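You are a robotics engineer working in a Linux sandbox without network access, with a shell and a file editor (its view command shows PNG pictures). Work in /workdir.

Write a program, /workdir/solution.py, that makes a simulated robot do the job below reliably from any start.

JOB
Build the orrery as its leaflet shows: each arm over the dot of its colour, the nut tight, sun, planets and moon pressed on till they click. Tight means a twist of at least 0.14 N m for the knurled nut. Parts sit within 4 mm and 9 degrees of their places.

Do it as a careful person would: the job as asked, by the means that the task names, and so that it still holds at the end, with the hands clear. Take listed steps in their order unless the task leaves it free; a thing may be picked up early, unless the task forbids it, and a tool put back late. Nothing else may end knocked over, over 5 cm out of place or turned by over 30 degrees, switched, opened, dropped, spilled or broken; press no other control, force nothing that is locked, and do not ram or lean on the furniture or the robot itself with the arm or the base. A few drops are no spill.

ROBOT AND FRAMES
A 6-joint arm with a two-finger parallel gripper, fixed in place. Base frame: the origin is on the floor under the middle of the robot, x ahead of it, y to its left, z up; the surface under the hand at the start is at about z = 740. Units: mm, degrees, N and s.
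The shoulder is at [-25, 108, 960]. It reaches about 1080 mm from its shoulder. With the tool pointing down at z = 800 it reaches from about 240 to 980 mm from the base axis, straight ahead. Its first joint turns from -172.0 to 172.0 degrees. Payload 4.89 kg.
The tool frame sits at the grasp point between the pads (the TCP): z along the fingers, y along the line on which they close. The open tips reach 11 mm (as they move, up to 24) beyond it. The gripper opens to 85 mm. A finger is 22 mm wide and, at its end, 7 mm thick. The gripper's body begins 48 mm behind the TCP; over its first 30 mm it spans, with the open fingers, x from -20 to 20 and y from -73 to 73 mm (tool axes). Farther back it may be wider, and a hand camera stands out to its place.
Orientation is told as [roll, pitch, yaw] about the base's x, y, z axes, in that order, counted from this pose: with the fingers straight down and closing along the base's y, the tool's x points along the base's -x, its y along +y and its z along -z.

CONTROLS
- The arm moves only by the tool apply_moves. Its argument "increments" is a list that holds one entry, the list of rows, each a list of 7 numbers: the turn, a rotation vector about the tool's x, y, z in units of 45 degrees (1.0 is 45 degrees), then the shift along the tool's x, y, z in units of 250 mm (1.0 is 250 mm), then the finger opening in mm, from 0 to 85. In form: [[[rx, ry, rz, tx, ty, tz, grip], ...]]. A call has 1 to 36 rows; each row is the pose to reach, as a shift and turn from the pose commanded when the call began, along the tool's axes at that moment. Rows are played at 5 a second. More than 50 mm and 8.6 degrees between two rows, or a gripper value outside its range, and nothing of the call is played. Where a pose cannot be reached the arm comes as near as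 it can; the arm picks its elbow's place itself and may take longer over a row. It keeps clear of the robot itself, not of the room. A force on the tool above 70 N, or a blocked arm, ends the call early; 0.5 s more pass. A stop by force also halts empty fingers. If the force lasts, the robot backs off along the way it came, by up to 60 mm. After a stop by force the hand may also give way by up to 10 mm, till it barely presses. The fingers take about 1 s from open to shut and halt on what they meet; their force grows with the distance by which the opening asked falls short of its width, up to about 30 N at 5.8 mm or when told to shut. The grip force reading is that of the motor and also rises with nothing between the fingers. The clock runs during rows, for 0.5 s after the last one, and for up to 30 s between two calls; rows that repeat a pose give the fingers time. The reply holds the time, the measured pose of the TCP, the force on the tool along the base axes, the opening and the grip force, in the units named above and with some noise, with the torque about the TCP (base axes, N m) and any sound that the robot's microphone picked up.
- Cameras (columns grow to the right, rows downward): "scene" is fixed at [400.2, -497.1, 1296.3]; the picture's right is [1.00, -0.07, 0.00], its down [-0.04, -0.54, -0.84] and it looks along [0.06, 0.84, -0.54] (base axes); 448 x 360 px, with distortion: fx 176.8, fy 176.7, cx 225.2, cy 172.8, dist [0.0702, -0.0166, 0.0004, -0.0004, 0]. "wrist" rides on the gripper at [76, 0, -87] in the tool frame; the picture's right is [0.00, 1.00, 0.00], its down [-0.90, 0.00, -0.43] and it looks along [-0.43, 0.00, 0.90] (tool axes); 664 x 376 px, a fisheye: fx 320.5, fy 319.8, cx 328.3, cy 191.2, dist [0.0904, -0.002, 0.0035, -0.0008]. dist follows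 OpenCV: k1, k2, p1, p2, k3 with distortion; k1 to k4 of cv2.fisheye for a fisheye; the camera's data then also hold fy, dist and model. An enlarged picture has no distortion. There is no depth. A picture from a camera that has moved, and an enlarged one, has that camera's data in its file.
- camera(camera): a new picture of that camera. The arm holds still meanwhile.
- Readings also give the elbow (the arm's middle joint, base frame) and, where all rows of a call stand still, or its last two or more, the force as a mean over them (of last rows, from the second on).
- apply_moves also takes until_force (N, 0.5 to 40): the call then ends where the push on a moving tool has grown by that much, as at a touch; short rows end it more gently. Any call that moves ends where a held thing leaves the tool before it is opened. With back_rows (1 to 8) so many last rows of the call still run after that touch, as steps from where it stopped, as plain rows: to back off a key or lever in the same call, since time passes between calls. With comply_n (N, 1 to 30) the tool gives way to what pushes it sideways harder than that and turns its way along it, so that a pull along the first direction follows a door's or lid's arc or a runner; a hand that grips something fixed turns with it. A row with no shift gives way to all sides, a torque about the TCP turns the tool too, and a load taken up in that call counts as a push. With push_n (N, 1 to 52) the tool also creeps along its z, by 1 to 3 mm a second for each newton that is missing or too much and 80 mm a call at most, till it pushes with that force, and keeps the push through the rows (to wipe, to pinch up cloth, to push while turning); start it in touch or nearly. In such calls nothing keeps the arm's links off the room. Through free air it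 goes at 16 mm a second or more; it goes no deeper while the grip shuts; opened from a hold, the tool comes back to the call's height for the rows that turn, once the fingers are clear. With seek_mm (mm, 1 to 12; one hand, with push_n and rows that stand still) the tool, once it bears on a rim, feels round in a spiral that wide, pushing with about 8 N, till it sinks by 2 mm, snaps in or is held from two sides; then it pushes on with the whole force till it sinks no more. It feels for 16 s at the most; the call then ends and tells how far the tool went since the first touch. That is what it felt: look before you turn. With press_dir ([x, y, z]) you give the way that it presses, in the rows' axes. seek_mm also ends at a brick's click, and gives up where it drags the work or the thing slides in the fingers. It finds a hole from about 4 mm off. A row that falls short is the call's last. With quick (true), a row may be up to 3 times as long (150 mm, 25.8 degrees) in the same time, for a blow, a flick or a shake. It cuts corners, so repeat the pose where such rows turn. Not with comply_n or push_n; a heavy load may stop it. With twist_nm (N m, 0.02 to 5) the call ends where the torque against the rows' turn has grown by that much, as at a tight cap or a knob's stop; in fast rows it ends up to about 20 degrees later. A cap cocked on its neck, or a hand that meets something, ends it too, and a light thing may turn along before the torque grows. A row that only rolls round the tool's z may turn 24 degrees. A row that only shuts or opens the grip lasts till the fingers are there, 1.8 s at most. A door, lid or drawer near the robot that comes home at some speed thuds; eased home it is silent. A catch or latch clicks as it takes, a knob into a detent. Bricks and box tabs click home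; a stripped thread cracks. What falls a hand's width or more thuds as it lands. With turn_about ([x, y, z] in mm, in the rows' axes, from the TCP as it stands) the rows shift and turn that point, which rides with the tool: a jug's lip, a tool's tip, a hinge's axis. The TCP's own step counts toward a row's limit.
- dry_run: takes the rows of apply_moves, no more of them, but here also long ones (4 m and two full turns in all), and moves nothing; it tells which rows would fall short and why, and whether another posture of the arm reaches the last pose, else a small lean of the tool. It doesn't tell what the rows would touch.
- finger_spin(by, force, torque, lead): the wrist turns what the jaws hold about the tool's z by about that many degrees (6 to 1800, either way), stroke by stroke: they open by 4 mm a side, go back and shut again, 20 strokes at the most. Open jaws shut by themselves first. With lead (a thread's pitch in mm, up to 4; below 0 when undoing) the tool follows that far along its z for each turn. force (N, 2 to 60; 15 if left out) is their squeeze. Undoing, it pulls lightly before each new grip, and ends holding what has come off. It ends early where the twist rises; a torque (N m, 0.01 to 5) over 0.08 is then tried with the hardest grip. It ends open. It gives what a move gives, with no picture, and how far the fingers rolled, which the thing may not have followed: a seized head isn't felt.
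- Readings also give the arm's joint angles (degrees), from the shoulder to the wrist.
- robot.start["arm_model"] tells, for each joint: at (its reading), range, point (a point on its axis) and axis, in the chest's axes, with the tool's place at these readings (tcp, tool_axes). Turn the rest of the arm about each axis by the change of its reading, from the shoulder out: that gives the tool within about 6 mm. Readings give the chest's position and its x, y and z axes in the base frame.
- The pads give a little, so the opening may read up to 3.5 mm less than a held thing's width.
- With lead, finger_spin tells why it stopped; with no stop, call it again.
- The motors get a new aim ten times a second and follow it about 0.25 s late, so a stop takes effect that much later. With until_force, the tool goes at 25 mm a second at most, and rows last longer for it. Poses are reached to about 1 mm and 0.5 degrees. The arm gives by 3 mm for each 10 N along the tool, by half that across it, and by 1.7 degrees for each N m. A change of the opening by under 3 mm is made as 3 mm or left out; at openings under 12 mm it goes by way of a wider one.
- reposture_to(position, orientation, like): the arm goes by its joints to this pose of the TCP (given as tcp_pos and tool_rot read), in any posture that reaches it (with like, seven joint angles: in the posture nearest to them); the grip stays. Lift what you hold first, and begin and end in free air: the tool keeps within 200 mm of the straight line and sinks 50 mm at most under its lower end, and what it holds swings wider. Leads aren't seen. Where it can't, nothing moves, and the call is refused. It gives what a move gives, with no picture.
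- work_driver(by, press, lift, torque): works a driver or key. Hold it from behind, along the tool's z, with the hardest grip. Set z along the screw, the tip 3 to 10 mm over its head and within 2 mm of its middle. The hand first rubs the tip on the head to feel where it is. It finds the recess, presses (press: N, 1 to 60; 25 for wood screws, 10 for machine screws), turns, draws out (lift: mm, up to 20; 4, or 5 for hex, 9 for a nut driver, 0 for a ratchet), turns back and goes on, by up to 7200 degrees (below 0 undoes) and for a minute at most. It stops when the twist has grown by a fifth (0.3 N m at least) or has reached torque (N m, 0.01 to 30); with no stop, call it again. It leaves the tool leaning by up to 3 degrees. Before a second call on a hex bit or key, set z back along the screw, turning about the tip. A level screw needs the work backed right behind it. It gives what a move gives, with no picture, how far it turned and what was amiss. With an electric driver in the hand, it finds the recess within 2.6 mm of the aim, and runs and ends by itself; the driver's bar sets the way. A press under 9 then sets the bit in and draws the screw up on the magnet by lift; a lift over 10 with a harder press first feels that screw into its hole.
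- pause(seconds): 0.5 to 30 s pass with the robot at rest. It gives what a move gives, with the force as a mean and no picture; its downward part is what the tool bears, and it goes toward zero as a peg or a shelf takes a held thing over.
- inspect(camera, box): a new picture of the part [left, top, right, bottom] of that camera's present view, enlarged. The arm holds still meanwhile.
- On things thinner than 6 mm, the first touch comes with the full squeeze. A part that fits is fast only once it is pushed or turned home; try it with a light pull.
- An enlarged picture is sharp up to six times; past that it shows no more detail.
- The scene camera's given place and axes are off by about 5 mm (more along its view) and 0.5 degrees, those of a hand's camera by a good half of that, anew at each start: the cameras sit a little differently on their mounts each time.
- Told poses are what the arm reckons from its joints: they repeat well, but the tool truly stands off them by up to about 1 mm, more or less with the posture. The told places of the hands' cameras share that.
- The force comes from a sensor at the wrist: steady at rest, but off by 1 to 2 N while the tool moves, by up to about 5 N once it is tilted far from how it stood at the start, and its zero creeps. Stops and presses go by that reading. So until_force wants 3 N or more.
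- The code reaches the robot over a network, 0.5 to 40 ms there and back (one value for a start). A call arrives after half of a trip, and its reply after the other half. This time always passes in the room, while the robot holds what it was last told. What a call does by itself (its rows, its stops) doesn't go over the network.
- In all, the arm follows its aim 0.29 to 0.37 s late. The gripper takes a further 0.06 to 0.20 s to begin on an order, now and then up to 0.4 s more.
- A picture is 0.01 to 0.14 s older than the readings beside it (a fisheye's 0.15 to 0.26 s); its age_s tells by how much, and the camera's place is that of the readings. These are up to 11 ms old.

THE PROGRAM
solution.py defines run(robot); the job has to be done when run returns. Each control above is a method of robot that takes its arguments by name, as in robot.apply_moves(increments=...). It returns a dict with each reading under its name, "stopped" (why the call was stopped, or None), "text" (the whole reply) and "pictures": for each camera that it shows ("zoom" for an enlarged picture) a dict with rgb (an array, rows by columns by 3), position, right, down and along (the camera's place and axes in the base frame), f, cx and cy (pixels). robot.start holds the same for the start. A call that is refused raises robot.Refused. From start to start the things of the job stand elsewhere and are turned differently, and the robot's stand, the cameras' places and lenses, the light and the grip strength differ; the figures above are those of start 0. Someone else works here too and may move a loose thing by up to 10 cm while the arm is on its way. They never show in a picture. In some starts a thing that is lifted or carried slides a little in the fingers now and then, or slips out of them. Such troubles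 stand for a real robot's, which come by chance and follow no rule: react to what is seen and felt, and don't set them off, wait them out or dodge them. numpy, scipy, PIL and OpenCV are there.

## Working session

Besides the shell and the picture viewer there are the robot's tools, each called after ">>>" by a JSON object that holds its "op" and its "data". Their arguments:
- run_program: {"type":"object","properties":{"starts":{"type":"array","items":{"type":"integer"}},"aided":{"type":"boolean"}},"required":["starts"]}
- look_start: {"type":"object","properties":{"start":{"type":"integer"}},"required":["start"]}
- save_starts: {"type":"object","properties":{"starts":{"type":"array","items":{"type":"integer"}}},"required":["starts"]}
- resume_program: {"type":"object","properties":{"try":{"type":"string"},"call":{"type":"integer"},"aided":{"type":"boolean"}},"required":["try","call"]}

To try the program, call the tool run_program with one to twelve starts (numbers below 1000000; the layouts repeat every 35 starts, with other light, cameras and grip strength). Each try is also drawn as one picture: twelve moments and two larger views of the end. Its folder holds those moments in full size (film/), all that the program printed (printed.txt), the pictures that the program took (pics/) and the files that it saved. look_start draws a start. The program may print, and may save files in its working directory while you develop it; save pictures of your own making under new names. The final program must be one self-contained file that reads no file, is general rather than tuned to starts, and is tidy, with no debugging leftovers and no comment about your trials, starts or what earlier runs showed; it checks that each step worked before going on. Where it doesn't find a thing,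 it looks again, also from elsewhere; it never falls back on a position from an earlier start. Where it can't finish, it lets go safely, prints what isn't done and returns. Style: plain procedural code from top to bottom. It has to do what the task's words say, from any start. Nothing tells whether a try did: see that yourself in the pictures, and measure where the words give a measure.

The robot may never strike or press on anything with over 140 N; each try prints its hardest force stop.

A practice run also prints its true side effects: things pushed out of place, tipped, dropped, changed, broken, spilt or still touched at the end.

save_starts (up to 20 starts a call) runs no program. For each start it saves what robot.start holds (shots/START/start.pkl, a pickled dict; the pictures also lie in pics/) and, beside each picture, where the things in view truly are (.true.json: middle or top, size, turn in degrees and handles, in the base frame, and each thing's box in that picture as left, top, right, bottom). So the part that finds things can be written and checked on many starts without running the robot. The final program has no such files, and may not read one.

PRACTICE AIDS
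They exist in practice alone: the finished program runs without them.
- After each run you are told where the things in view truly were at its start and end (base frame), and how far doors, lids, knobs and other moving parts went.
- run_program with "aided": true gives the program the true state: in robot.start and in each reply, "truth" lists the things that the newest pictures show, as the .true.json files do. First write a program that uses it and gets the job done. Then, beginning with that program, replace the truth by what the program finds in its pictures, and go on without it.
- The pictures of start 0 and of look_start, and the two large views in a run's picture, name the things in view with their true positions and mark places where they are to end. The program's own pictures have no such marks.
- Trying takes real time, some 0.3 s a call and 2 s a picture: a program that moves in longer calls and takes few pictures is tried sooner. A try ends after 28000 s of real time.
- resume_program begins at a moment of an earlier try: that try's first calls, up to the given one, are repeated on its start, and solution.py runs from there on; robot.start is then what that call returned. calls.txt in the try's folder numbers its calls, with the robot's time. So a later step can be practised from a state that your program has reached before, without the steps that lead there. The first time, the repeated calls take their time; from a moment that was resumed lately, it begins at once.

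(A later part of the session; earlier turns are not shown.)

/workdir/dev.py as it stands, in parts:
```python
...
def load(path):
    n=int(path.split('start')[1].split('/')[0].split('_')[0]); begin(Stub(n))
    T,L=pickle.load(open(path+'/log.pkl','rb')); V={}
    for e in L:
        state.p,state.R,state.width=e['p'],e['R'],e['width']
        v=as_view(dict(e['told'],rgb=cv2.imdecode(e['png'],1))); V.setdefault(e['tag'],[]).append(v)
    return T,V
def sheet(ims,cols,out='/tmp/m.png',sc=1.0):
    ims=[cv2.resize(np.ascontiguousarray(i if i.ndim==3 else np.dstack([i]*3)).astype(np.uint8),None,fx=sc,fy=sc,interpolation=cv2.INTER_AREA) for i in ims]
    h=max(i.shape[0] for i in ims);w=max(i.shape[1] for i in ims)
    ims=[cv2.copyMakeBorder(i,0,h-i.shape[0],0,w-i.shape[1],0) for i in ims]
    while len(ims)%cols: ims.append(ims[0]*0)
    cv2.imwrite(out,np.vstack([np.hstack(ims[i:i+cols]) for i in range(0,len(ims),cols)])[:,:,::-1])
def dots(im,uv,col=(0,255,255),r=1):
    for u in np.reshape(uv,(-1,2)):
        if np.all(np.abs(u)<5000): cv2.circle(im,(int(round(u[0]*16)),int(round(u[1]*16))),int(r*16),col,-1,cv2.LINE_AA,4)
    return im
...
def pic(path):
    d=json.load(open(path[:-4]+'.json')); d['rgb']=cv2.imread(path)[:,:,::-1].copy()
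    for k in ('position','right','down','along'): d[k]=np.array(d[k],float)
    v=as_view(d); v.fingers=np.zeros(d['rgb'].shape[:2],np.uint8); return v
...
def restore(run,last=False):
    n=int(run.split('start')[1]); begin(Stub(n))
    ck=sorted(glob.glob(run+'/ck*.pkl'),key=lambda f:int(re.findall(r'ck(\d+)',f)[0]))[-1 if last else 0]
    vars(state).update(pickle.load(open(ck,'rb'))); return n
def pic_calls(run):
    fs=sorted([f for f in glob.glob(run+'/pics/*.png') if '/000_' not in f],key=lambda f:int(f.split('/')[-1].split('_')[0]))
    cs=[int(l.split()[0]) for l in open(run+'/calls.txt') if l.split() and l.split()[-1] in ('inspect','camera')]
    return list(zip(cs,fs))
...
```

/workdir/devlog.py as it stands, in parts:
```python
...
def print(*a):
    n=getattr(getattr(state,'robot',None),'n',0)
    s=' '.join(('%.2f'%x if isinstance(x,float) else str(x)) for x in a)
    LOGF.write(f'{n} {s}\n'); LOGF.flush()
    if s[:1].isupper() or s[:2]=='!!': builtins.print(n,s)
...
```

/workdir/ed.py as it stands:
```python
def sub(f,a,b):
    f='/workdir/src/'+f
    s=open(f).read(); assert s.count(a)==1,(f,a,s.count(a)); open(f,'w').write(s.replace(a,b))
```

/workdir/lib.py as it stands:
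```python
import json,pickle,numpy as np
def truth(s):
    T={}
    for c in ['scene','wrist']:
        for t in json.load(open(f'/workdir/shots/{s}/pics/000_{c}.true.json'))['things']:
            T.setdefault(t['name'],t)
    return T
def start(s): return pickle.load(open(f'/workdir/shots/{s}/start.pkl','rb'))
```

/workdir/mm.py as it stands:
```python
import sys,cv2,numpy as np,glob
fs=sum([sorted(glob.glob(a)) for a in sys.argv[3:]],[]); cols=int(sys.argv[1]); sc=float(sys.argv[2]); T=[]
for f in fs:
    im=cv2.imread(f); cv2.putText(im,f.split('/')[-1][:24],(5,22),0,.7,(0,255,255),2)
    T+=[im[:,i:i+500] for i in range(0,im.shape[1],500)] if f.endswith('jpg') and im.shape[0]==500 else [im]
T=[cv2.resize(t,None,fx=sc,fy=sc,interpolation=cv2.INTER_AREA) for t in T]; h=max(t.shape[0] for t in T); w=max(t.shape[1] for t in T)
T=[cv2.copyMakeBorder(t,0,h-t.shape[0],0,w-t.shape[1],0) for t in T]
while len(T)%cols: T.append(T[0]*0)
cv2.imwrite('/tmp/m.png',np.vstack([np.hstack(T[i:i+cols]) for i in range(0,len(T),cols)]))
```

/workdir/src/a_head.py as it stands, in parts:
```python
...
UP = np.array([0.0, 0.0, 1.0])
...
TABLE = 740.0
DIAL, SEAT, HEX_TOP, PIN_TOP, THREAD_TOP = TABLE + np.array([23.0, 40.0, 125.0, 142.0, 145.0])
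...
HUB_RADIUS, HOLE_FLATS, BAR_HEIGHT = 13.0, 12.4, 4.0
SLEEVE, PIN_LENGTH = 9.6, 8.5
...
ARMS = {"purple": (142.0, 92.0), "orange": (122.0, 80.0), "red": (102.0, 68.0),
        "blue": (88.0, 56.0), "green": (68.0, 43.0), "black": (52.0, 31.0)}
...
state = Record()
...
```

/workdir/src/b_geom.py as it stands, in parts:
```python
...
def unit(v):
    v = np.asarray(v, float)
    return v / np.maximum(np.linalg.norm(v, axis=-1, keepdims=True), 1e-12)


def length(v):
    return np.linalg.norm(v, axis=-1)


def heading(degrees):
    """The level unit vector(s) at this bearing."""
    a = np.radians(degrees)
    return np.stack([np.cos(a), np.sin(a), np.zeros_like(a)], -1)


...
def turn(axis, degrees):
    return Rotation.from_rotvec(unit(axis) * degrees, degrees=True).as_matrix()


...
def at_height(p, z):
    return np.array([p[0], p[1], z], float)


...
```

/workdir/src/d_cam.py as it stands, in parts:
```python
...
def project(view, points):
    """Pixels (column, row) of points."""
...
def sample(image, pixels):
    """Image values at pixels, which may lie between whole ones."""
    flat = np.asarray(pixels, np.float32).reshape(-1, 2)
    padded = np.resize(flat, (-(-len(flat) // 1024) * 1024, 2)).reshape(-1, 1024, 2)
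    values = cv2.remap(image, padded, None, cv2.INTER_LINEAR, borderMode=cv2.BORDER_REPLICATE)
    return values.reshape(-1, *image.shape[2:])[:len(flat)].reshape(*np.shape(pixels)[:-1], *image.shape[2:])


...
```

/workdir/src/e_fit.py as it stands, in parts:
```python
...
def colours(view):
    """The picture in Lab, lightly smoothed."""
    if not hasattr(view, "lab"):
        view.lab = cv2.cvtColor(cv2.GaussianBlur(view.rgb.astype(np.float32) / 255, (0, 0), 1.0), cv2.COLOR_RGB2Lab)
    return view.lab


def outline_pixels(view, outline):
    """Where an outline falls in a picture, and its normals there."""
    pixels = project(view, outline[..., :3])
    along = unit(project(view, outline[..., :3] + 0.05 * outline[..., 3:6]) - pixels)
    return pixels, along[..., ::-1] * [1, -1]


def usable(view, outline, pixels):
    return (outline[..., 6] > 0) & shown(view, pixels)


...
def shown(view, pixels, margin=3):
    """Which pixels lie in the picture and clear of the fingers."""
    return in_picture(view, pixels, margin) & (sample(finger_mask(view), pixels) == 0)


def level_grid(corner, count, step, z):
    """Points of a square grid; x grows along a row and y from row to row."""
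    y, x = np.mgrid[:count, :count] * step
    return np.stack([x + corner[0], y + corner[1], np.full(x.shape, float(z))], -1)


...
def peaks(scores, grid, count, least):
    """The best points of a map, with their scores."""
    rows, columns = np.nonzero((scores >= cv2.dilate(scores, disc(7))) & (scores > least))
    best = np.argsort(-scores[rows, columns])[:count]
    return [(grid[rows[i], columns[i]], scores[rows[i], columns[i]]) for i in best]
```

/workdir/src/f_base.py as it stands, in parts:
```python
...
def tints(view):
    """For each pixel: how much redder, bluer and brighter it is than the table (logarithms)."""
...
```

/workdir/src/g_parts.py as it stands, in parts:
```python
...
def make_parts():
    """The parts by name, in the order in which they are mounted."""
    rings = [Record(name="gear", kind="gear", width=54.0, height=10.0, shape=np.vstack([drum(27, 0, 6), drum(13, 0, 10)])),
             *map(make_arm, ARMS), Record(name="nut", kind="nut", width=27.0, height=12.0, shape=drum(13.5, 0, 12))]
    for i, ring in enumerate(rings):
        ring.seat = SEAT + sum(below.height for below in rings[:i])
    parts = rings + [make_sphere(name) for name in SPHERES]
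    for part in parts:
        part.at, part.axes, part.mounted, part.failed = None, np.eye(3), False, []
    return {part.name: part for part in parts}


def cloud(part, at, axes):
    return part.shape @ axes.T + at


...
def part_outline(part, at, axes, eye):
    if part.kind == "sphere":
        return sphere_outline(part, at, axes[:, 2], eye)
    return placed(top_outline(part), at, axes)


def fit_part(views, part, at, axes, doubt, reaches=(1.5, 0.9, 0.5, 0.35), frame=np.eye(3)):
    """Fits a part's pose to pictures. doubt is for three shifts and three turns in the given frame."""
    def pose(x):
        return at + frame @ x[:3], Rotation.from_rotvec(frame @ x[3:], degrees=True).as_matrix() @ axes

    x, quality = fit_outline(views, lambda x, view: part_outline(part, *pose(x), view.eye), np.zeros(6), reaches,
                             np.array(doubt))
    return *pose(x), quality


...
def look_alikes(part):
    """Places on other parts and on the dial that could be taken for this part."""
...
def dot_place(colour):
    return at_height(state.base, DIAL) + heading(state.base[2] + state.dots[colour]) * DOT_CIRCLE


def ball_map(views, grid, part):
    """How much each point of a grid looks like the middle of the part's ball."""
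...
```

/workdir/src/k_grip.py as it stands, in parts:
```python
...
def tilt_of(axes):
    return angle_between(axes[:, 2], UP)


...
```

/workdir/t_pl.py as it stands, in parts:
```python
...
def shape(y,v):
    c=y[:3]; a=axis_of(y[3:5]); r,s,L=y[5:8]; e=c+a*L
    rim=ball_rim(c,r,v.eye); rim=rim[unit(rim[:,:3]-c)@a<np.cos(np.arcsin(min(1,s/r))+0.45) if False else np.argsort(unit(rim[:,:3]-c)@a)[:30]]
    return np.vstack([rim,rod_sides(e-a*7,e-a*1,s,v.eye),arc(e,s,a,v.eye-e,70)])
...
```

>>> {"op": "run_program", "data": {"starts": [1,11,22,4,5,17], "aided": true}}

```text
start 1: the program ran to its end; ended at 425 s after 203 calls; force stops 0; side effects: orr earth arm was dropped, not set down; orr mercury arm was dropped, not set down; orr nut was dropped, not set down; orr mars arm was dropped, not set down; picture: runs/023_start1/film.png
truly, at the start (base frame, mm): orrery base middle [757.0, 311.0, 812.0], turned -45.0 degrees; gear wheel middle [731.0, 75.0, 745.0], turned 78.0 degrees; purple arm middle [737.0, 497.0, 786.0], turned 56.0 degrees; orange arm middle [507.0, 531.0, 780.0], turned 24.0 degrees; red arm middle [605.0, 640.0, 774.0], turned -64.0 degrees; blue arm middle [502.0, 405.0, 768.0], turned 37.0 degrees; green arm middle [822.0, 442.0, 762.0], turned 117.0 degrees; black arm middle [568.0, 199.0, 756.0], turned 61.0 degrees; purple planet middle [1045.0, 119.0, 755.0], turned 61.0 degrees; orange planet middle [891.0, 283.0, 753.0], turned 17.0 degrees; red planet middle [958.0, 339.0, 747.0], turned 86.0 degrees; blue planet middle [658.0, 263.0, 749.0], turned -39.0 degrees; green planet middle [815.0, 167.0, 748.0], turned 48.0 degrees; black planet middle [992.0, 121.0, 746.0], turned -166.0 degrees; knurled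 nut middle [676.0, 189.0, 746.0], turned 147.0 degrees; yellow sun middle [696.0, 118.0, 756.0], turned -108.0 degrees
truly, at the end (base frame, mm): orrery base middle [757.0, 311.0, 812.0], turned -45.0 degrees; gear wheel middle [757.0, 311.0, 785.0], turned 135.0 degrees; purple arm middle [776.0, 381.0, 833.0], turned 75.0 degrees; orange arm middle [801.0, 268.0, 840.0], turned -45.0 degrees; red arm middle [690.0, 574.0, 750.0], turned -77.0 degrees; blue arm middle [767.0, 326.0, 776.0], turned -5.0 degrees; green arm middle [823.0, 426.0, 762.0], turned 120.0 degrees; black arm middle [754.0, 191.0, 756.0], turned -117.0 degrees; purple planet middle [1045.0, 119.0, 755.0], turned 61.0 degrees; orange planet middle [891.0, 283.0, 753.0], turned 17.0 degrees; red planet middle [958.0, 339.0, 747.0], turned 86.0 degrees; blue planet middle [658.0, 263.0, 749.0], turned -39.0 degrees; white moon middle [756.0, 146.0, 746.0], turned -62.0 degrees; green planet middle [815.0, 167.0, 748.0], turned 48.0 degrees; black planet middle [992.0, 121.0, 746.0], turned -166.0 degrees; knurled nut middle [774.0, 277.0, 776.0], turned -111.0 degrees
113 !! heard thud

start 11: the program ran to its end; ended at 744 s after 386 calls; force stops 0; side effects: orr gear is still touched; picture: runs/023_start11/film.png
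truly, at the start (base frame, mm): orrery base middle [700.0, -297.0, 812.0], turned -135.0 degrees; gear wheel middle [442.0, -237.0, 745.0], turned 37.0 degrees; purple arm middle [711.0, -58.0, 786.0], turned 174.0 degrees; orange arm middle [775.0, 69.0, 780.0], turned -36.0 degrees; red arm middle [1005.0, -197.0, 774.0], turned 5.0 degrees; blue arm middle [911.0, -290.0, 768.0], turned 171.0 degrees; green arm middle [567.0, -148.0, 762.0], turned -158.0 degrees; black arm middle [814.0, -142.0, 756.0], turned -120.0 degrees; purple planet middle [591.0, -363.0, 755.0], turned -24.0 degrees; orange planet middle [510.0, -448.0, 764.0], turned -99.0 degrees; red planet middle [737.0, -518.0, 747.0], turned -85.0 degrees; blue planet middle [784.0, -478.0, 749.0], turned 167.0 degrees; white moon middle [628.0, -589.0, 746.0], turned 94.0 degrees; green planet middle [534.0, -300.0, 748.0], turned -49.0 degrees; black planet middle [692.0, -489.0, 746.0], turned 158.0 degrees; knurled nut middle [826.0, -414.0, 746.0], turned 29.0 degrees
truly, at the end (base frame, mm): orrery base middle [703.0, -201.0, 812.0], turned -135.0 degrees; gear wheel middle [601.0, -258.0, 1102.0], turned 13.0 degrees; purple arm middle [711.0, -58.0, 786.0], turned 174.0 degrees; orange arm middle [775.0, 69.0, 780.0], turned -36.0 degrees; red arm middle [1005.0, -197.0, 774.0], turned 5.0 degrees; blue arm middle [911.0, -290.0, 768.0], turned 171.0 degrees; green arm middle [567.0, -148.0, 762.0], turned -158.0 degrees; black arm middle [814.0, -142.0, 756.0], turned -120.0 degrees; purple planet middle [591.0, -363.0, 755.0], turned -24.0 degrees; orange planet middle [510.0, -448.0, 764.0], turned -99.0 degrees; red planet middle [737.0, -518.0, 747.0], turned -85.0 degrees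; blue planet middle [784.0, -478.0, 749.0], turned 167.0 degrees; white moon middle [628.0, -589.0, 746.0], turned 94.0 degrees; green planet middle [534.0, -300.0, 748.0], turned -49.0 degrees; black planet middle [692.0, -489.0, 746.0], turned 158.0 degrees; knurled nut middle [826.0, -414.0, 746.0], turned 29.0 degrees
117 Purple arm: the purple arm is not to be seen.
123 Orange arm: the hand met something on its way down.
178 Red arm: the hand met something on its way down.
231 Blue arm: the blue arm is not to be seen.
285 Green arm: the green arm is not to be seen.
321 Black arm: the black arm is not to be seen.
384 Nut: the arm cannot get there.

start 22: the program ran to its end; ended at 454 s after 224 calls; force stops 0; side effects: none; picture: runs/023_start22/film.png
truly, at the start (base frame, mm): orrery base middle [486.0, 642.0, 812.0], turned 134.0 degrees; gear wheel middle [294.0, 465.0, 745.0], turned -130.0 degrees; purple arm middle [286.0, 950.0, 786.0], turned -9.0 degrees; orange arm middle [108.0, 800.0, 780.0], turned 25.0 degrees; red arm middle [310.0, 759.0, 774.0], turned -132.0 degrees; blue arm middle [166.0, 746.0, 768.0], turned 42.0 degrees; green arm middle [374.0, 565.0, 762.0], turned -70.0 degrees; black arm middle [279.0, 584.0, 756.0], turned -142.0 degrees; purple planet middle [635.0, 446.0, 755.0], turned 62.0 degrees; orange planet middle [635.0, 570.0, 753.0], turned 103.0 degrees; red planet middle [562.0, 501.0, 759.0], turned -24.0 degrees; blue planet middle [428.0, 344.0, 749.0], turned 18.0 degrees; white moon middle [430.0, 486.0, 746.0], turned 145.0 degrees; green planet middle [713.0, 532.0, 748.0], turned -148.0 degrees; black planet middle [375.0, 484.0, 746.0], turned -76.0 degrees; knurled nut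 middle [749.0, 482.0, 746.0], turned -30.0 degrees
truly, at the end (base frame, mm): orrery base middle [486.0, 642.0, 812.0], turned 134.0 degrees; gear wheel middle [486.0, 642.0, 785.0], turned 134.0 degrees; purple arm middle [467.0, 573.0, 833.0], turned -106.0 degrees; orange arm middle [268.0, 687.0, 780.0], turned -15.0 degrees; red arm middle [313.0, 767.0, 774.0], turned -135.0 degrees; blue arm middle [263.0, 657.0, 756.0], turned -45.0 degrees; green arm middle [458.0, 598.0, 765.0], turned 9.0 degrees; black arm middle [279.0, 584.0, 756.0], turned -142.0 degrees; purple planet middle [635.0, 446.0, 755.0], turned 62.0 degrees; orange planet middle [635.0, 570.0, 753.0], turned 103.0 degrees; red planet middle [562.0, 501.0, 759.0], turned -24.0 degrees; blue planet middle [428.0, 344.0, 749.0], turned 18.0 degrees; white moon middle [430.0, 486.0, 746.0], turned 145.0 degrees; green planet middle [713.0, 532.0, 748.0], turned -148.0 degrees; black planet middle [375.0, 484.0, 746.0], turned -76.0 degrees; knurled nut middle [720.0, 489.0, 746.0], turned -179.0 degrees
104 Orange arm: there is no room to mount the orange arm as it is held.
139 !! heard thud
201 Black arm: the black arm is not to be seen.
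211 !! heard thud

start 4: the program ran to its end; ended at 346 s after 178 calls; force stops 0; side effects: none; picture: runs/023_start4/film.png
truly, at the start (base frame, mm): orrery base middle [719.0, 260.0, 812.0], turned 48.0 degrees; gear wheel middle [753.0, -107.0, 745.0], turned -80.0 degrees; purple arm middle [543.0, 168.0, 786.0], turned -71.0 degrees; orange arm middle [449.0, 410.0, 780.0], turned 49.0 degrees; red arm middle [619.0, 345.0, 774.0], turned -147.0 degrees; blue arm middle [455.0, 308.0, 768.0], turned -115.0 degrees; green arm middle [608.0, 459.0, 762.0], turned 171.0 degrees; black arm middle [529.0, 32.0, 756.0], turned 127.0 degrees; purple planet middle [841.0, 82.0, 767.0], turned 148.0 degrees; orange planet middle [742.0, 37.0, 753.0], turned 159.0 degrees; red planet middle [613.0, 59.0, 747.0], turned 146.0 degrees; blue planet middle [806.0, 367.0, 749.0], turned -6.0 degrees; white moon middle [850.0, 307.0, 746.0], turned 37.0 degrees; black planet middle [833.0, 209.0, 746.0], turned 8.0 degrees; knurled nut middle [655.0, 115.0, 746.0], turned 72.0 degrees; yellow sun middle [1043.0, 87.0, 756.0], turned 45.0 degrees
truly, at the end (base frame, mm): orrery base middle [719.0, 260.0, 812.0], turned 48.0 degrees; gear wheel middle [719.0, 260.0, 785.0], turned -131.0 degrees; purple arm middle [548.0, 173.0, 786.0], turned -77.0 degrees; orange arm middle [450.0, 411.0, 780.0], turned 49.0 degrees; red arm middle [622.0, 346.0, 774.0], turned -145.0 degrees; blue arm middle [432.0, 259.0, 768.0], turned -115.0 degrees; green arm middle [695.0, 287.0, 785.0], turned -146.0 degrees; black arm middle [549.0, 10.0, 756.0], turned 137.0 degrees; purple planet middle [841.0, 82.0, 767.0], turned 148.0 degrees; orange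 planet middle [742.0, 37.0, 753.0], turned 159.0 degrees; red planet middle [613.0, 59.0, 747.0], turned 146.0 degrees; blue planet middle [806.0, 367.0, 749.0], turned -6.0 degrees; white moon middle [850.0, 307.0, 746.0], turned 37.0 degrees; green planet middle [928.0, 234.0, 748.0], turned 95.0 degrees; black planet middle [833.0, 209.0, 746.0], turned 8.0 degrees; knurled nut middle [655.0, 113.0, 746.0], turned 75.0 degrees
73 !! heard thud
91 !! stopped in row 5: the held thing left the tool; the commanded pose is now the measured one [409.9, 365.3, 789.3] 0.00
91 Orange arm: the orange arm is no longer in the fingers.
102 !! stopped in row 5: the held thing left the tool; the commanded pose is now the measured one [661.0, 372.2, 901.4] 0.00
121 Blue arm: there is no room to mount the blue arm as it is held.
136 !! heard thud
175 !! stopped in row 5: the held thing left the tool; the commanded pose is now the measured one [661.6, 111.1, 788.5] 0.00
175 Nut: the nut is no longer in the fingers.

start 5: the program ran to its end; ended at 415 s after 205 calls; force stops 0; side effects: orr venus arm was dropped, not set down; orr mercury arm was dropped, not set down; orr nut was dropped, not set down; orr earth arm was dropped, not set down; orr mars arm was dropped, not set down; picture: runs/023_start5/film.png
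truly, at the start (base frame, mm): orrery base middle [656.0, 392.0, 812.0], turned -48.0 degrees; gear wheel middle [632.0, 93.0, 745.0], turned 168.0 degrees; purple arm middle [546.0, 262.0, 786.0], turned -85.0 degrees; orange arm middle [436.0, 385.0, 780.0], turned 128.0 degrees; red arm middle [417.0, 554.0, 774.0], turned 73.0 degrees; blue arm middle [528.0, 534.0, 768.0], turned 36.0 degrees; green arm middle [614.0, 666.0, 762.0], turned -76.0 degrees; black arm middle [708.0, 570.0, 756.0], turned 130.0 degrees; purple planet middle [713.0, 203.0, 755.0], turned 121.0 degrees; orange planet middle [1002.0, 224.0, 753.0], turned 153.0 degrees; red planet middle [797.0, 316.0, 747.0], turned -134.0 degrees; white moon middle [870.0, 146.0, 746.0], turned -37.0 degrees; green planet middle [911.0, 240.0, 760.0], turned -145.0 degrees; knurled nut middle [879.0, 397.0, 746.0], turned 76.0 degrees; yellow sun middle [748.0, 481.0, 756.0], turned 176.0 degrees; green candle middle [219.0, 502.0, 795.0], turned -45.0 degrees
truly, at the end (base frame, mm): orrery base middle [656.0, 392.0, 812.0], turned -48.0 degrees; gear wheel middle [656.0, 392.0, 785.0], turned -49.0 degrees; purple arm middle [678.0, 461.0, 833.0], turned 72.0 degrees; orange arm middle [441.0, 380.0, 780.0], turned 128.0 degrees; red arm middle [462.0, 511.0, 774.0], turned 44.0 degrees; blue arm middle [595.0, 506.0, 750.0], turned 15.0 degrees; green arm middle [628.0, 665.0, 762.0], turned -121.0 degrees; black arm middle [638.0, 444.0, 779.0], turned -141.0 degrees; purple planet middle [713.0, 203.0, 755.0], turned 121.0 degrees; orange planet middle [1002.0, 224.0, 753.0], turned 153.0 degrees; red planet middle [797.0, 316.0, 747.0], turned -134.0 degrees; blue planet middle [981.0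, 291.0, 749.0], turned 76.0 degrees; green planet middle [911.0, 240.0, 760.0], turned -145.0 degrees; black planet middle [802.0, 380.0, 746.0], turned 68.0 degrees; knurled nut middle [787.0, 393.0, 754.0], turned 68.0 degrees; yellow sun middle [748.0, 481.0, 756.0], turned 176.0 degrees
112 !! heard thud
132 !! heard thud
192 !! heard thud

start 17: the program ran to its end; ended at 409 s after 201 calls; force stops 0; side effects: none; picture: runs/023_start17/film.png
truly, at the start (base frame, mm): orrery base middle [782.0, 202.0, 812.0], turned -51.0 degrees; gear wheel middle [769.0, 20.0, 745.0], turned 159.0 degrees; purple arm middle [734.0, 374.0, 786.0], turned 44.0 degrees; orange arm middle [633.0, 376.0, 780.0], turned 55.0 degrees; red arm middle [558.0, 428.0, 774.0], turned 62.0 degrees; blue arm middle [613.0, 143.0, 768.0], turned 144.0 degrees; green arm middle [851.0, 399.0, 762.0], turned 38.0 degrees; black arm middle [620.0, 251.0, 756.0], turned -161.0 degrees; purple planet middle [1060.0, 178.0, 755.0], turned -15.0 degrees; orange planet middle [905.0, 140.0, 753.0], turned -43.0 degrees; red planet middle [719.0, 43.0, 747.0], turned -105.0 degrees; blue planet middle [1051.0, 26.0, 749.0], turned 147.0 degrees; green planet middle [874.0, 297.0, 748.0], turned -145.0 degrees; black planet middle [975.0, 269.0, 746.0], turned 35.0 degrees; knurled nut middle [928.0, 284.0, 746.0], turned 138.0 degrees; yellow sun middle [841.0, -10.0, 756.0], turned -13.0 degrees
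truly, at the end (base frame, mm): orrery base middle [782.0, 202.0, 812.0], turned -51.0 degrees; gear wheel middle [782.0, 202.0, 785.0], turned 9.0 degrees; purple arm middle [808.0, 269.0, 833.0], turned 69.0 degrees; orange arm middle [843.0, 212.0, 839.0], turned 9.0 degrees; red arm middle [558.0, 427.0, 774.0], turned 62.0 degrees; blue arm middle [618.0, 137.0, 768.0], turned 146.0 degrees; green arm middle [833.0, 396.0, 762.0], turned 46.0 degrees; black arm middle [726.0, 339.0, 756.0], turned 125.0 degrees; purple planet middle [1060.0, 178.0, 755.0], turned -15.0 degrees; orange planet middle [905.0, 140.0, 753.0], turned -43.0 degrees; red planet middle [719.0, 43.0, 747.0], turned -105.0 degrees; blue planet middle [1051.0, 26.0, 749.0], turned 147.0 degrees; white moon middle [836.0, 72.0, 746.0], turned 146.0 degrees; green planet middle [873.0, 303.0, 748.0], turned -124.0 degrees; black planet middle [975.0, 269.0, 746.0], turned 35.0 degrees; knurled nut middle [878.0, 276.0, 746.0], turned -19.0 degrees
116 !! stopped in row 5: the held thing left the tool; the commanded pose is now the measured one [534.3, 383.9, 789.8] 0.00
116 Red arm: the red arm is no longer in the fingers.
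167 !! heard thud
188 !! heard thud
```

```bash
cd /workdir && awk '$1>=44 && $1<=125' runs/023_start11/log.txt | grep -v "survey" | cut -c1-130 | head -30; grep -h " drop " runs/023_*/log.txt | grep -v " see " | sed "s/'name'[^,]*,//; s/'box.*//; s/'//g; s/\.0//g" | cut -c1-200
```

```text
57 see gear 1.00 [ 442.  -236.4  739.5] 0.00
57 take gear cost 0.0 lean 0 65.00 [ 442.  -236.4  762.3]
60 width 53.50 54.00
61 mount plan gear 0.09
68 drop gear [ 630.9 -296.  1014.5] [ -9.7 -27.4 750. ] [{'name': 'gear wheel', 'centre': [631.0, -296.0, 997.0], 'size': [54.0, 5
68 see drop wide gear
72 see drop close gear
76 see purple arm not there [779.5 -64.5 740. ]
85 see purple arm not there [779.5 -64.5 740. ]
117 Purple arm: the purple arm is not to be seen.
121 see orange arm 0.79 [726.3 103.5 739.6] 0.00
121 take orange arm cost 14.9 lean 0 37.00 [726.3 103.5 769.2]
123 Orange arm: the hand met something on its way down.
119 drop red arm [ 638.8  443.3 1013.8] [-113.5  226.   750. ] [{ centre: [690, 574, 750], size: [126, 26, 68], yaw: -77, tilt: 95, foot_top_z: [732, 767]}]
138 drop blue arm [ 706.   426.5 1013.9] [-10.4  31.8 750. ] [{ centre: [767, 325, 776], size: [136, 26, 56], yaw: -5, tilt: 144, foot_top_z: [725, 828]}]
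158 drop green arm [849.3 266.4 988.9] [ 79.5 100.7 750. ] [{ centre: [823, 426, 762], size: [92, 26, 43], yaw: 120, tilt: 0, foot_top_z: [740, 783]}]
177 drop black arm [ 780.   390.1 1014.6] [ 22. -15. 750.] [{ centre: [748, 217, 769], size: [76, 26, 31], yaw: -95, tilt: 22, foot_top_z: [740, 797]}]
198 drop nut [ 710.9  190.3 1014. ] [ -8.7 -35.1 750. ] [{ centre: [774, 277, 776], size: [27, 27, 12], yaw: -111, tilt: 90, foot_top_z: [760, 792]}]
68 drop gear [ 630.9 -296.  1014.5] [ -9.7 -27.4 750. ] [{ centre: [631, -296, 997], size: [54, 54, 10], yaw: 85, tilt: 0, foot_top_z: [992, 1002]}]
133 drop blue arm [ 581.2  164.  1014.5] [-124.9  -92.1  750. ] [{ centre: [618, 137, 768], size: [136, 26, 56], yaw: 146, tilt: 0, foot_top_z: [740, 796]}]
153 drop green arm [ 759.3  317.3 1014.5] [ 37.9 185.2 750. ] [{ centre: [833, 396, 762], size: [92, 26, 43], yaw: 46, tilt: 0, foot_top_z: [740, 783]}]
173 drop black arm [ 783.3  303.  1014.6] [-41.1  18.5 750. ] [{ centre: [726, 339, 756], size: [76, 26, 31], yaw: 125, tilt: 0, foot_top_z: [740, 771]}]
194 drop nut [799.8 363.7 989.5] [ 58.1  21.4 750. ] [{ centre: [878, 276, 746], size: [27, 27, 12], yaw: -19, tilt: 180, foot_top_z: [740, 752]}]
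125 drop red arm [ 348.7  703.6 1014.4] [-143.6  153.3  750. ] [{ centre: [313, 766, 774], size: [126, 26, 68], yaw: -133, tilt: 0, foot_top_z: [740, 808]}]
145 drop blue arm [ 363.7  567.2 1014.6] [-159.7   10.2  750. ] [{ centre: [263, 657, 756], size: [136, 26, 56], yaw: -45, tilt: 79, foot_top_z: [736, 776]}]
164 drop green arm [ 396.5  634.2 1014.3] [ -0.6  11.6 750. ] [{ centre: [458, 598, 765], size: [92, 26, 43], yaw: 9, tilt: 140, foot_top_z: [718, 812]}]
217 drop nut [ 643.6  541.5 1013.7] [ 236.3 -148.6  750. ] [{ centre: [720, 489, 746], size: [27, 27, 12], yaw: -179, tilt: 180, foot_top_z: [740, 752]}]
79 drop purple arm [ 552.3  325.7 1014.5] [-162.7  -27.3  750. ] [{ centre: [548, 173, 786], size: [166, 26, 92], yaw: -77, tilt: 0, foot_top_z: [740, 832]}]
108 drop red arm [ 581.7  323.3 1014.3] [-58.3 111.6 750. ] [{ centre: [622, 346, 774], size: [126, 26, 68], yaw: -145, tilt: 0, foot_top_z: [740, 808]}]
142 drop green arm [ 752.2  378.  1014.1] [ -0.6  30.9 750. ] [{ centre: [695, 287, 785], size: [92, 26, 43], yaw: -146, tilt: 0, foot_top_z: [763, 806]}]
161 drop black arm [ 468.7   61.1 1014.6] [-163.1 -229.5  750. ] [{ centre: [549, 10, 756], size: [76, 26, 31], yaw: 137, tilt: 0, foot_top_z: [740, 771]}]
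99 drop orange arm [ 379.6  346.9 1014. ] [-183.2  -54.2  750. ] [{ centre: [441, 380, 780], size: [146, 26, 80], yaw: 128, tilt: 0, foot_top_z: [740, 820]}]
118 drop red arm [ 382.1  410.1 1013.8] [-216.    91.7  750. ] [{ centre: [462, 511, 774], size: [126, 26, 68], yaw: 44, tilt: 0, foot_top_z: [740, 808]}]
138 drop blue arm [ 510.3  493.1 1014.3] [-62.1  58.9 750. ] [{ centre: [595, 506, 750], size: [136, 26, 56], yaw: 15, tilt: 94, foot_top_z: [732, 767]}]
158 drop green arm [ 675.2  524.4 1014.1] [-47.7 194.8 750. ] [{ centre: [628, 665, 762], size: [92, 26, 43], yaw: -121, tilt: 0, foot_top_z: [740, 783]}]
177 drop black arm [ 580.2  495.6 1014.3] [-19.6  29.  750. ] [{ centre: [638, 444, 779], size: [76, 26, 31], yaw: -141, tilt: 0, foot_top_z: [763, 794]}]
198 drop nut [ 767.5  318.8 1013.9] [ 63.5   6.  750. ] [{ centre: [787, 393, 754], size: [27, 27, 12], yaw: 68, tilt: 90, foot_top_z: [738, 769]}]
```

```bash
cd /workdir && python mm.py 3 0.56 runs/023_start1/n*drop_close_{red,blue,black}*.jpg runs/023_start1/n*drop_close_nut*.jpg runs/023_start22/n*drop_close_{blue,green}*.jpg runs/023_start5/n*drop_close_{blue,black}*.jpg runs/023_start5/n*drop_close_nut*.jpg runs/023_start22/n*drop_close_nut*.jpg runs/023_start4/n*drop_close_green*.jpg runs/023_start17/n*drop_close_nut*.jpg
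```

```text
(no output)
```

View /tmp/m.png

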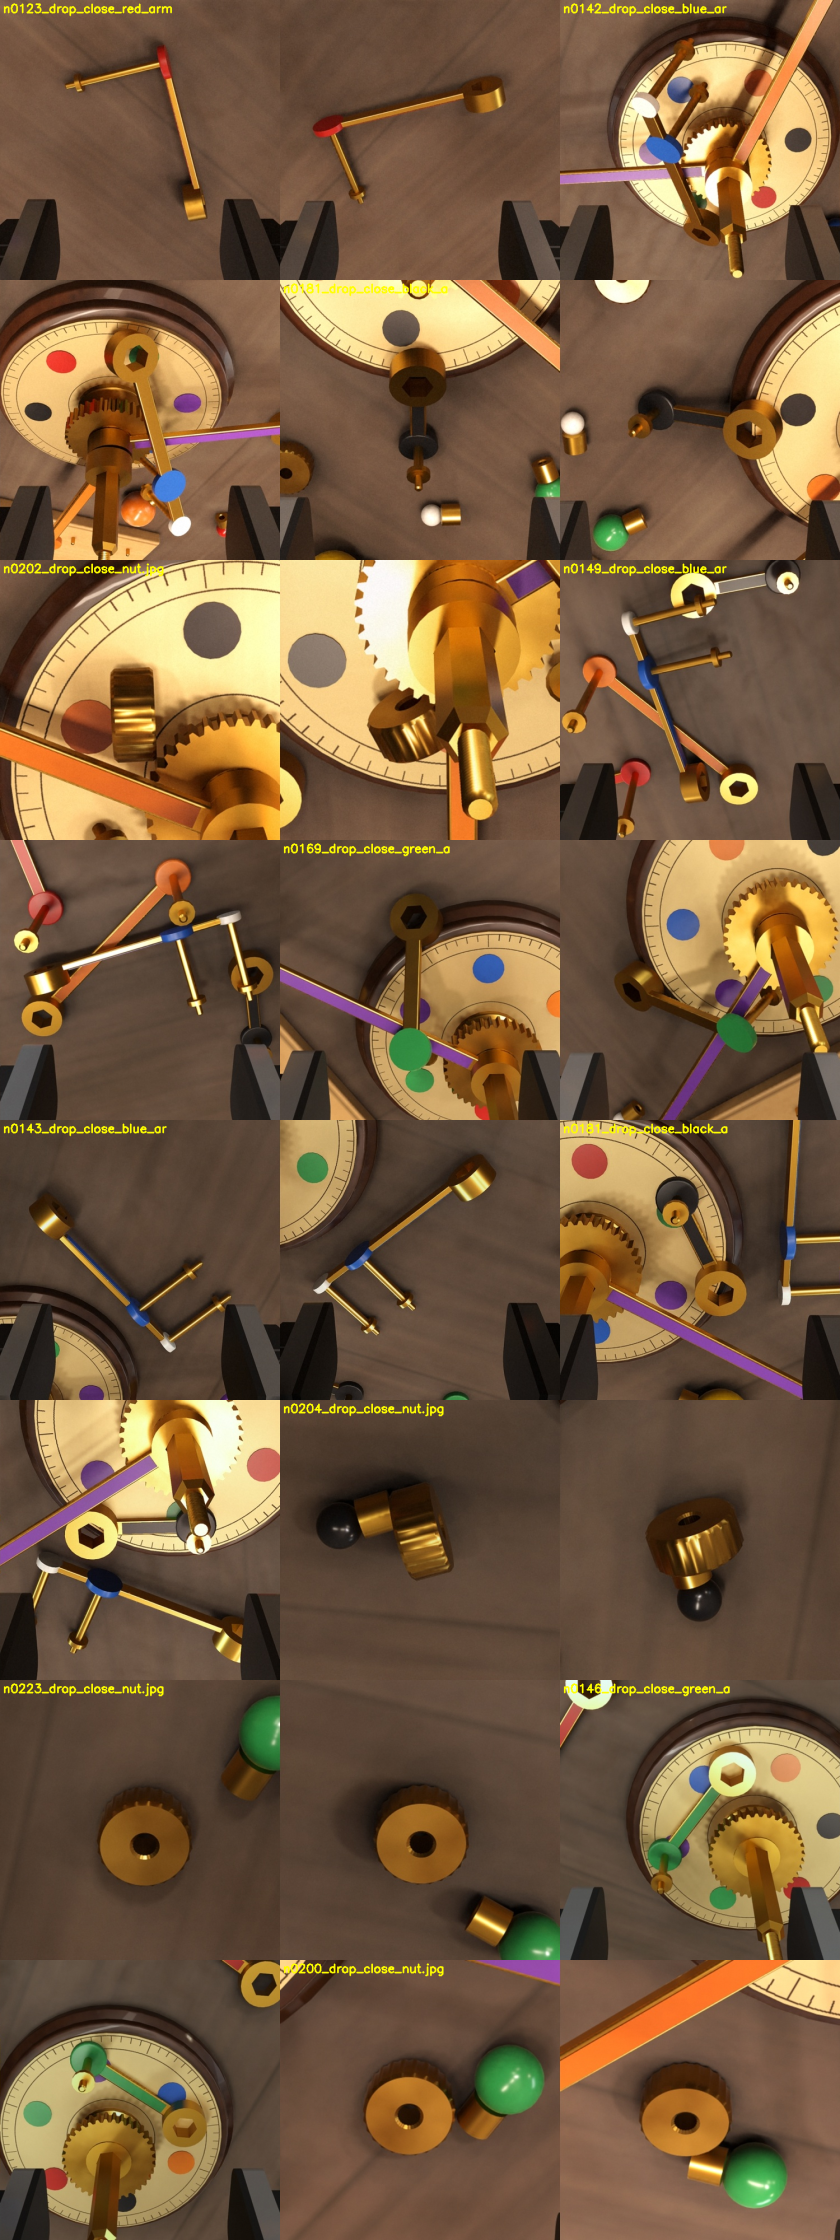

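```bash
cd /workdir && cat > src/g_qfallen.py <<'E'
# ---------------------------------------------------------------- rings that have fallen and lie anyhow

def drum_outline(low, high, radius, eye, around, along):
    """The rims and sides of cylinders between the points low and high, as seen from eye."""
    low, high = low[..., None, :], high[..., None, :]
    axis = unit(high - low)
    side = unit(np.cross(axis, eye - low))
    front, a = np.cross(side, axis), np.linspace(0, 2 * np.pi, around, endpoint=False)[:, None] + 0.1
    pieces = [(end + radius * (np.cos(a) * side + np.sin(a) * front), np.cos(a) * front - np.sin(a) * side,
               (((eye - end) * facing).sum(-1, keepdims=True) > 0) | (np.sin(a) > 0)) for end, facing in ((low, -axis), (high, axis))]
    pieces += [(low + (high - low) * np.linspace(0.15, 0.85, along)[:, None] + radius * edge, axis, 1.0) for edge in (side, -side)]
    return np.concatenate([np.concatenate([points, tangents + 0 * points, visible + 0 * points[..., :1]], -1)
                           for points, tangents, visible in pieces], -2)


def ring_outline(part, at, axes, eye, detail=2):
    """The edges of a whole ring, for any number of poses."""
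    def point(x, z):
        return at + axes[..., 0] * x + axes[..., 2] * z

    drums = {"gear": [(0, 0, 6, 26, 10, 1), (0, 6, 10, 13, 8, 0), (0, 0, 10, 6.5, 4, 0)],
             "nut": [(0, 0, 12, 13, 12, 2), (0, 0, 12, 3.3, 4, 0)], "arm": [(0, 0, 12, HUB_RADIUS, 8, 1)]}[part.kind]
    outlines = []
    if part.kind == "arm":
        collar = ARMS[part.colour][1] - PIN_LENGTH
        drums += [(part.reach, 0, 5, 11, 6, 0)] + [(x, 6, collar - 3, 2.5, 0, 5) for x in part.posts]
        drums += [(x, collar - 2.5, collar, 6, 2, 0) for x in part.posts]
        side = unit(np.cross(axes[..., 0], eye - at))
        half = 4 * np.abs((side * axes[..., 1]).sum(-1)) + 2 * np.abs((side * axes[..., 2]).sum(-1))
        outlines.append(drum_outline(point(5, 2), point(part.reach - 3, 2), half[..., None, None], eye, 0, 8 * detail))
    outlines += [drum_outline(point(x, low), point(x, high), radius, eye, around * detail, along * detail)
                 for x, low, high, radius, around, along in drums]
    return np.concatenate(outlines, -2)


def edge_field(view, blur):
    """The direction of the picture's edges, as the sine and cosine of twice their angle, smeared by blur mm."""
    if not hasattr(view, "fields"):
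        dx, dy = cv2.Sobel(colours(view), -1, 1, 0) / 4, cv2.Sobel(colours(view), -1, 0, 1) / 4
        power = (dx ** 2 + dy ** 2).sum(-1, keepdims=True) + 40
        view.fields = {0: np.dstack([(dx ** 2 - dy ** 2).sum(-1), (2 * dx * dy).sum(-1)]) / power}
    if blur not in view.fields:
        view.fields[blur] = cv2.GaussianBlur(view.fields[0], (0, 0), blur * view.focal[0] / (view.eye[2] - TABLE))
    return view.fields[blur]


def pose_scores(views, part, at, axes, blur):
    """How well each of many poses of a ring lies on the edges of the views that show it."""
    total, count = np.zeros(len(at)), np.zeros(len(at))
    for view in views:
        inside = np.nonzero(shown(view, project(view, at + axes[..., 0] * part.pivot / 2)))[0]
        for some in np.array_split(inside, len(inside) // 3000 + 1) if len(inside) else []:
            outlines = ring_outline(part, at[some], axes[some], view.eye, 1)
            pixels, normals = outline_pixels(view, outlines)
            field, (nx, ny) = sample(edge_field(view, blur), pixels), np.moveaxis(normals, -1, 0)
            agreement = field[..., 0] * (nx ** 2 - ny ** 2) + field[..., 1] * 2 * nx * ny
            agreement = np.sqrt(np.maximum(agreement, 0) * blur + 0.01) * usable(view, outlines, pixels)
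            total[some] += agreement.sum(-1) / outlines[..., 6].sum(-1)
            count[some] += 1
    return total / np.maximum(count, 2)


def evolve(views, part, at, axes, rounds):
    """Keeps the best of many guessed poses and varies them, round by round on sharper pictures. Gives the best one."""
    random = np.random.default_rng(0)
    for blur, keep, offspring in rounds:
        best = np.argsort(-pose_scores(views, part, at, axes, blur))[:keep].repeat(offspring)
        spread = 0.5 * blur * (np.arange(len(best)) % offspring > 0)[:, None]
        pivot = at[best] + axes[best, :, 0] * part.pivot + spread * random.normal(size=(len(best), 3))
        size = [25, part.pivot + 15, part.pivot + 15]
        axes = axes[best] @ Rotation.from_rotvec(spread * random.normal(size=(len(best), 3)) / size).as_matrix()
        at = pivot - axes[..., 0] * part.pivot
    return at[0], axes[0]


def foot_sightings(views, part, middle, radius):
    """Places where the views may show the coloured foot of an arm, the likeliest first."""
    foot, found, best = Record(colour=part.colour, radius=8.0), [], []
    for z in TABLE + np.arange(4.0, 100, 6):
        grid = level_grid(middle[:2] - radius, int(radius), 2.0, z)
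        found += peaks(ball_map(views, grid, foot), grid, 6, 0.08)
    taken = [dot_place(part.colour)] + [other.at for other in state.parts.values() if other.kind == "sphere" and other.at is not None]
    for at, _ in sorted(found, key=lambda peak: -peak[1] * (0.3 if length(np.array(taken) - peak[0]).min() < 14 else 1.0)):
        if all(length((at - other) * [1, 1, 0.5]) > 13 for other in best):
            best.append(at)
    return best[:5]


def first_guesses(views, part, middle, radius):
    """Sets of poses in which a fallen ring may lie within radius of middle."""
    if part.kind == "arm":
        angles = np.mgrid[-180:180:20, -40:41:8, 0:360:4].reshape(3, -1).T
        axes = Rotation.from_euler("xyz", angles, degrees=True).as_matrix()
        for foot in foot_sightings(views, part, middle, radius):
            at = foot - axes @ [part.reach, 0, 3]
            above = (at[:, 2] > TABLE - 8) & (foot[2] + axes[:, 2, 2] * ARMS[part.colour][1] > TABLE - 6)
            yield at[above], axes[above]
        return
    turns = [np.eye(3)] + [turn(heading(yaw), tilt) for tilt, count in ((25, 4), (90, 12)) for yaw in np.linspace(0, 360, count, endpoint=False)[:6]]
    places, poses = level_grid(middle[:2] - radius, int(radius / 2), 4.0, 0).reshape(-1, 3), []
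    for axes in turns:
        for level in (TABLE, TABLE + 11, DIAL):
            centres = places + UP * (level - (cloud(part, 0, axes) - axes[:, 2] * part.height / 2)[:, 2].min())
            bare = sum(shown(view, pixels) & (length(sample(tints(view), pixels)[:, :2]) < 0.07)
                       for view in views for pixels in [project(view, centres)])
            poses += [(at - axes[:, 2] * part.height / 2, axes) for at in centres[bare < 0.3 * len(views)]]
    at, axes = (np.array(values) for values in zip(*poses))
    scores = pose_scores(views, part, at, axes, 2.0) * (length(look_alikes(part) - at[:, None, :2]).min(1) > 11)
    for _ in range(8):
        near = length(at - at[scores.argmax()]) < 18
        best = np.argsort(-scores * near)[:20]
        scores[near] = 0
        yield at[best], axes[best]


def fit_fallen(views, part, middle, radius):
    """Poses of a ring that lies anyhow within radius of middle, each with how well the views bear it out; the best first."""
    rounds = [(4.0, 100, 20), (2.8, 70, 20), (2.0, 40, 20), (1.4, 30, 20), (1.0, 20, 20), (0.7, 10, 20), (0.7, 1, 1)]
    fits = []
    for at, axes in first_guesses(views, part, middle, radius):
        at, axes = evolve(views, part, at, axes, rounds[2 * (part.kind != "arm"):])
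        seeing = [view for view in views if shown(view, project(view, at))] or views
        fits.append(fit_part(seeing, part, at, axes, [3, 3, 3, 5, 5, 5], outline=ring_outline))
    return sorted(fits, key=lambda fit: -fit[2])


E
python - <<'E'
from ed import sub
sub('g_parts.py','frame=np.eye(3)):','frame=np.eye(3), outline=part_outline):')
sub('g_parts.py','lambda x, view: part_outline(part, *pose(x), view.eye), np.zeros(6)','lambda x, view: outline(part, *pose(x), view.eye), np.zeros(6)')
sub('g_parts.py','''        ring.seat = SEAT + sum(below.height for below in rings[:i])
''','''        ring.seat, ring.pivot = SEAT + sum(below.height for below in rings[:i]), getattr(ring, "reach", 0.0)
''')
E
cat >> dev.py <<'E'
def poses_of(run):
    P={}
    with open(run+'/poses.pkl','rb') as f:
        while True:
            try: e=pickle.load(f); P[e[0]]=e
            except EOFError: return P
def views_at(run,call,k=2,zoom=True):
    P=poses_of(run); V=[]
    for c,f in [(c,f) for c,f in pic_calls(run) if c<=call and (not zoom or 'zoom' in f)][-k:]:
        _,state.p,state.R,state.width=P[c][:4]
        v=pic(f); del v.fingers; V.append(v)
    return V
E
cat > t_fall.py <<'E'
from dev import *
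mode=sys.argv[1]; ims=[]
for run in sys.argv[2:]:
    run='runs/023_start'+run; L=open(run+'/log.txt').read().splitlines()
    for i,l in enumerate(L):
        m=re.match(r"(\d+) drop ([a-z ]+) \[(.*?)\] \[(.*?)\] (\[\{.*)",l)
        if not m: continue
        t=eval(m[5])[0]
        if t['tilt']==0 and t['foot_top_z'][0]<745 and t['name']!='black arm' or t['name']=='gear wheel': continue
        n=restore(run); fresh=make_parts()
        for k,p in state.parts.items(): p.pivot=getattr(p,'reach',0.)
        part=state.parts[m[2]]; c=np.array(t['centre'],float)
        if mode=='close':
            call=int([x for x in L[i:] if 'drop close' in x][0].split()[0]); mid=c+[8,-6,0]; rad=40+part.pivot/2+10
        else: call=int(m[1]); mid=at_height(state.base,0)+np.array(m[4].split(),float); rad=200
        V=views_at(run,call); t0=time.time(); fits=fit_fallen(V,part,mid,rad)
        if not fits: print(n,part.name,'none'); continue
        at,axes,q=fits[0]; s=t['size']; off=np.array([s[0]/2-13,0,s[2]/2]) if part.kind=='arm' else UP*6
        print(n,part.name,'true tilt',t['tilt'],'fit %.0f'%tilt_of(axes),'err',(at+axes@off-c).round(0),'q',np.array([f[2] for f in fits[:3]]),'%.0fs'%(time.time()-t0))
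        for v in V:
            o=ring_outline(part,at,axes,v.eye); ims.append(cv2.resize(dots(v.rgb.copy(),project(v,o[o[:,6]>0,:3]),r=2),(330,330),interpolation=cv2.INTER_AREA))
sheet(ims,6,out=f'/tmp/m_{mode}{sys.argv[2]}.png')
E
(python t_fall.py close 1 4 17 > /tmp/a.txt 2>&1 & python t_fall.py close 22 5 > /tmp/b.txt 2>&1; wait); cat /tmp/a.txt /tmp/b.txt
```

```text
Traceback (most recent call last):
  File "/workdir/t_fall.py", line 16, in <module>
    V=views_at(run,call); t0=time.time(); fits=fit_fallen(V,part,mid,rad)
                                               ~~~~~~~~~~^^^^^^^^^^^^^^^^
  File "/workdir/src/g_qfallen.py", line 122, in fit_fallen
    seeing = [view for view in views if shown(view, project(view, at))] or views
                                        ~~~~~^^^^^^^^^^^^^^^^^^^^^^^^^
  File "/workdir/src/e_fit.py", line 158, in shown
    return in_picture(view, pixels, margin) & (sample(finger_mask(view), pixels) == 0)
                                               ~~~~~~^^^^^^^^^^^^^^^^^^^^^^^^^^^
  File "/workdir/src/d_cam.py", line 53, in sample
    return values.reshape(-1, *image.shape[2:])[:len(flat)].reshape(*np.shape(pixels)[:-1], *image.shape[2:])
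           ~~~~~~~~~~~~~~~~~~~~~~~~~~~~~~~~~~~~~~~~~~~~~~~~~~~~~~~~^^^^^^^^^^^^^^^^^^^^^^^^^^^^^^^^^^^^^^^^^^
TypeError: reshape() takes exactly 1 argument (0 given)
Traceback (most recent call last):
  File "/workdir/t_fall.py", line 16, in <module>
    V=views_at(run,call); t0=time.time(); fits=fit_fallen(V,part,mid,rad)
                                               ~~~~~~~~~~^^^^^^^^^^^^^^^^
  File "/workdir/src/g_qfallen.py", line 122, in fit_fallen
    seeing = [view for view in views if shown(view, project(view, at))] or views
                                        ~~~~~^^^^^^^^^^^^^^^^^^^^^^^^^
  File "/workdir/src/e_fit.py", line 158, in shown
    return in_picture(view, pixels, margin) & (sample(finger_mask(view), pixels) == 0)
                                               ~~~~~~^^^^^^^^^^^^^^^^^^^^^^^^^^^
  File "/workdir/src/d_cam.py", line 53, in sample
    return values.reshape(-1, *image.shape[2:])[:len(flat)].reshape(*np.shape(pixels)[:-1], *image.shape[2:])
           ~~~~~~~~~~~~~~~~~~~~~~~~~~~~~~~~~~~~~~~~~~~~~~~~~~~~~~~~^^^^^^^^^^^^^^^^^^^^^^^^^^^^^^^^^^^^^^^^^^
TypeError: reshape() takes exactly 1 argument (0 given)
```

```bash
cd /workdir && python - <<'E'
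from ed import sub
sub('d_cam.py',".reshape(*np.shape(pixels)[:-1], *image.shape[2:])",".reshape(np.shape(pixels)[:-1] + image.shape[2:])")
E
(python t_fall.py close 1 4 17 > /tmp/a.txt 2>&1 & python t_fall.py close 22 5 > /tmp/b.txt 2>&1; wait); cat /tmp/a.txt /tmp/b.txt
```

```text
1 red arm true tilt 95 fit 91 err [ 2.  0. -0.] q [0.57 0.33 0.32] 6s
1 blue arm true tilt 144 fit 144 err [ 0. -1. -1.] q [0.47 0.32 0.31] 8s
1 black arm true tilt 22 fit 22 err [ 0. -1. -1.] q [0.76 0.25 0.25] 6s
1 nut true tilt 90 fit 91 err [ 26.   4. -12.] q [0.47 0.47 0.44] 3s
4 green arm true tilt 0 fit 1 err [-0.  1. -1.] q [0.67 0.31 0.26] 6s
4 black arm true tilt 0 fit 6 err [1. 1. 2.] q [0.35 0.29 0.23] 6s
17 black arm true tilt 0 fit 3 err [1. 0. 1.] q [0.49 0.31 0.29] 6s
17 nut true tilt 180 fit 3 err [ 0.  1. -1.] q [0.63 0.3  0.3 ] 2s
22 blue arm true tilt 79 fit 79 err [ 1.  0. -1.] q [0.55 0.27 0.25] 8s
22 green arm true tilt 140 fit 139 err [ 1.  0. -0.] q [0.53 0.29 0.29] 7s
22 nut true tilt 180 fit 4 err [ 1.  0. -2.] q [0.6  0.3  0.26] 2s
5 blue arm true tilt 94 fit 94 err [-5. -0. -0.] q [0.47 0.28 0.25] 8s
5 black arm true tilt 0 fit 82 err [-39.  53. -29.] q [0.47 0.36 0.31] 5s
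5 nut true tilt 90 fit 90 err [-1. -1. -2.] q [0.66 0.34 0.3 ] 2s
```

```bash
cd /workdir && cat > t_x.py <<'E'
from dev import *
ims=[]
for run,call,name,c in (('1',123,'red arm',[690,574,750]),('5',143,'blue arm',[595,506,750])):
    run='runs/023_start'+run; restore(run); part=state.parts[name]; part.pivot=part.reach
    V=views_at(run,call); at,axes,q=fit_fallen(V,part,np.array(c,float),100)[0]
    v=V[0]; o=ring_outline(part,at,axes,v.eye,3)
    for pt in (at+axes[:,0]*part.reach+axes[:,2]*28, at+axes[:,0]*12):
        u=project(v,pt).astype(int); h=130 if pt is not None else 0
        x0,y0=max(u[0]-h,0),max(u[1]-h,0); im=cv2.resize(v.rgb[y0:y0+2*h,x0:x0+2*h],None,fx=1.6,fy=1.6,interpolation=cv2.INTER_CUBIC)
        ims.append(dots(im,(project(v,o[o[:,6]>0,:3])-[x0,y0]+.5)*1.6-.5,r=1))
sheet(ims,4)
E
python t_x.py
```

```text
(no output)
```

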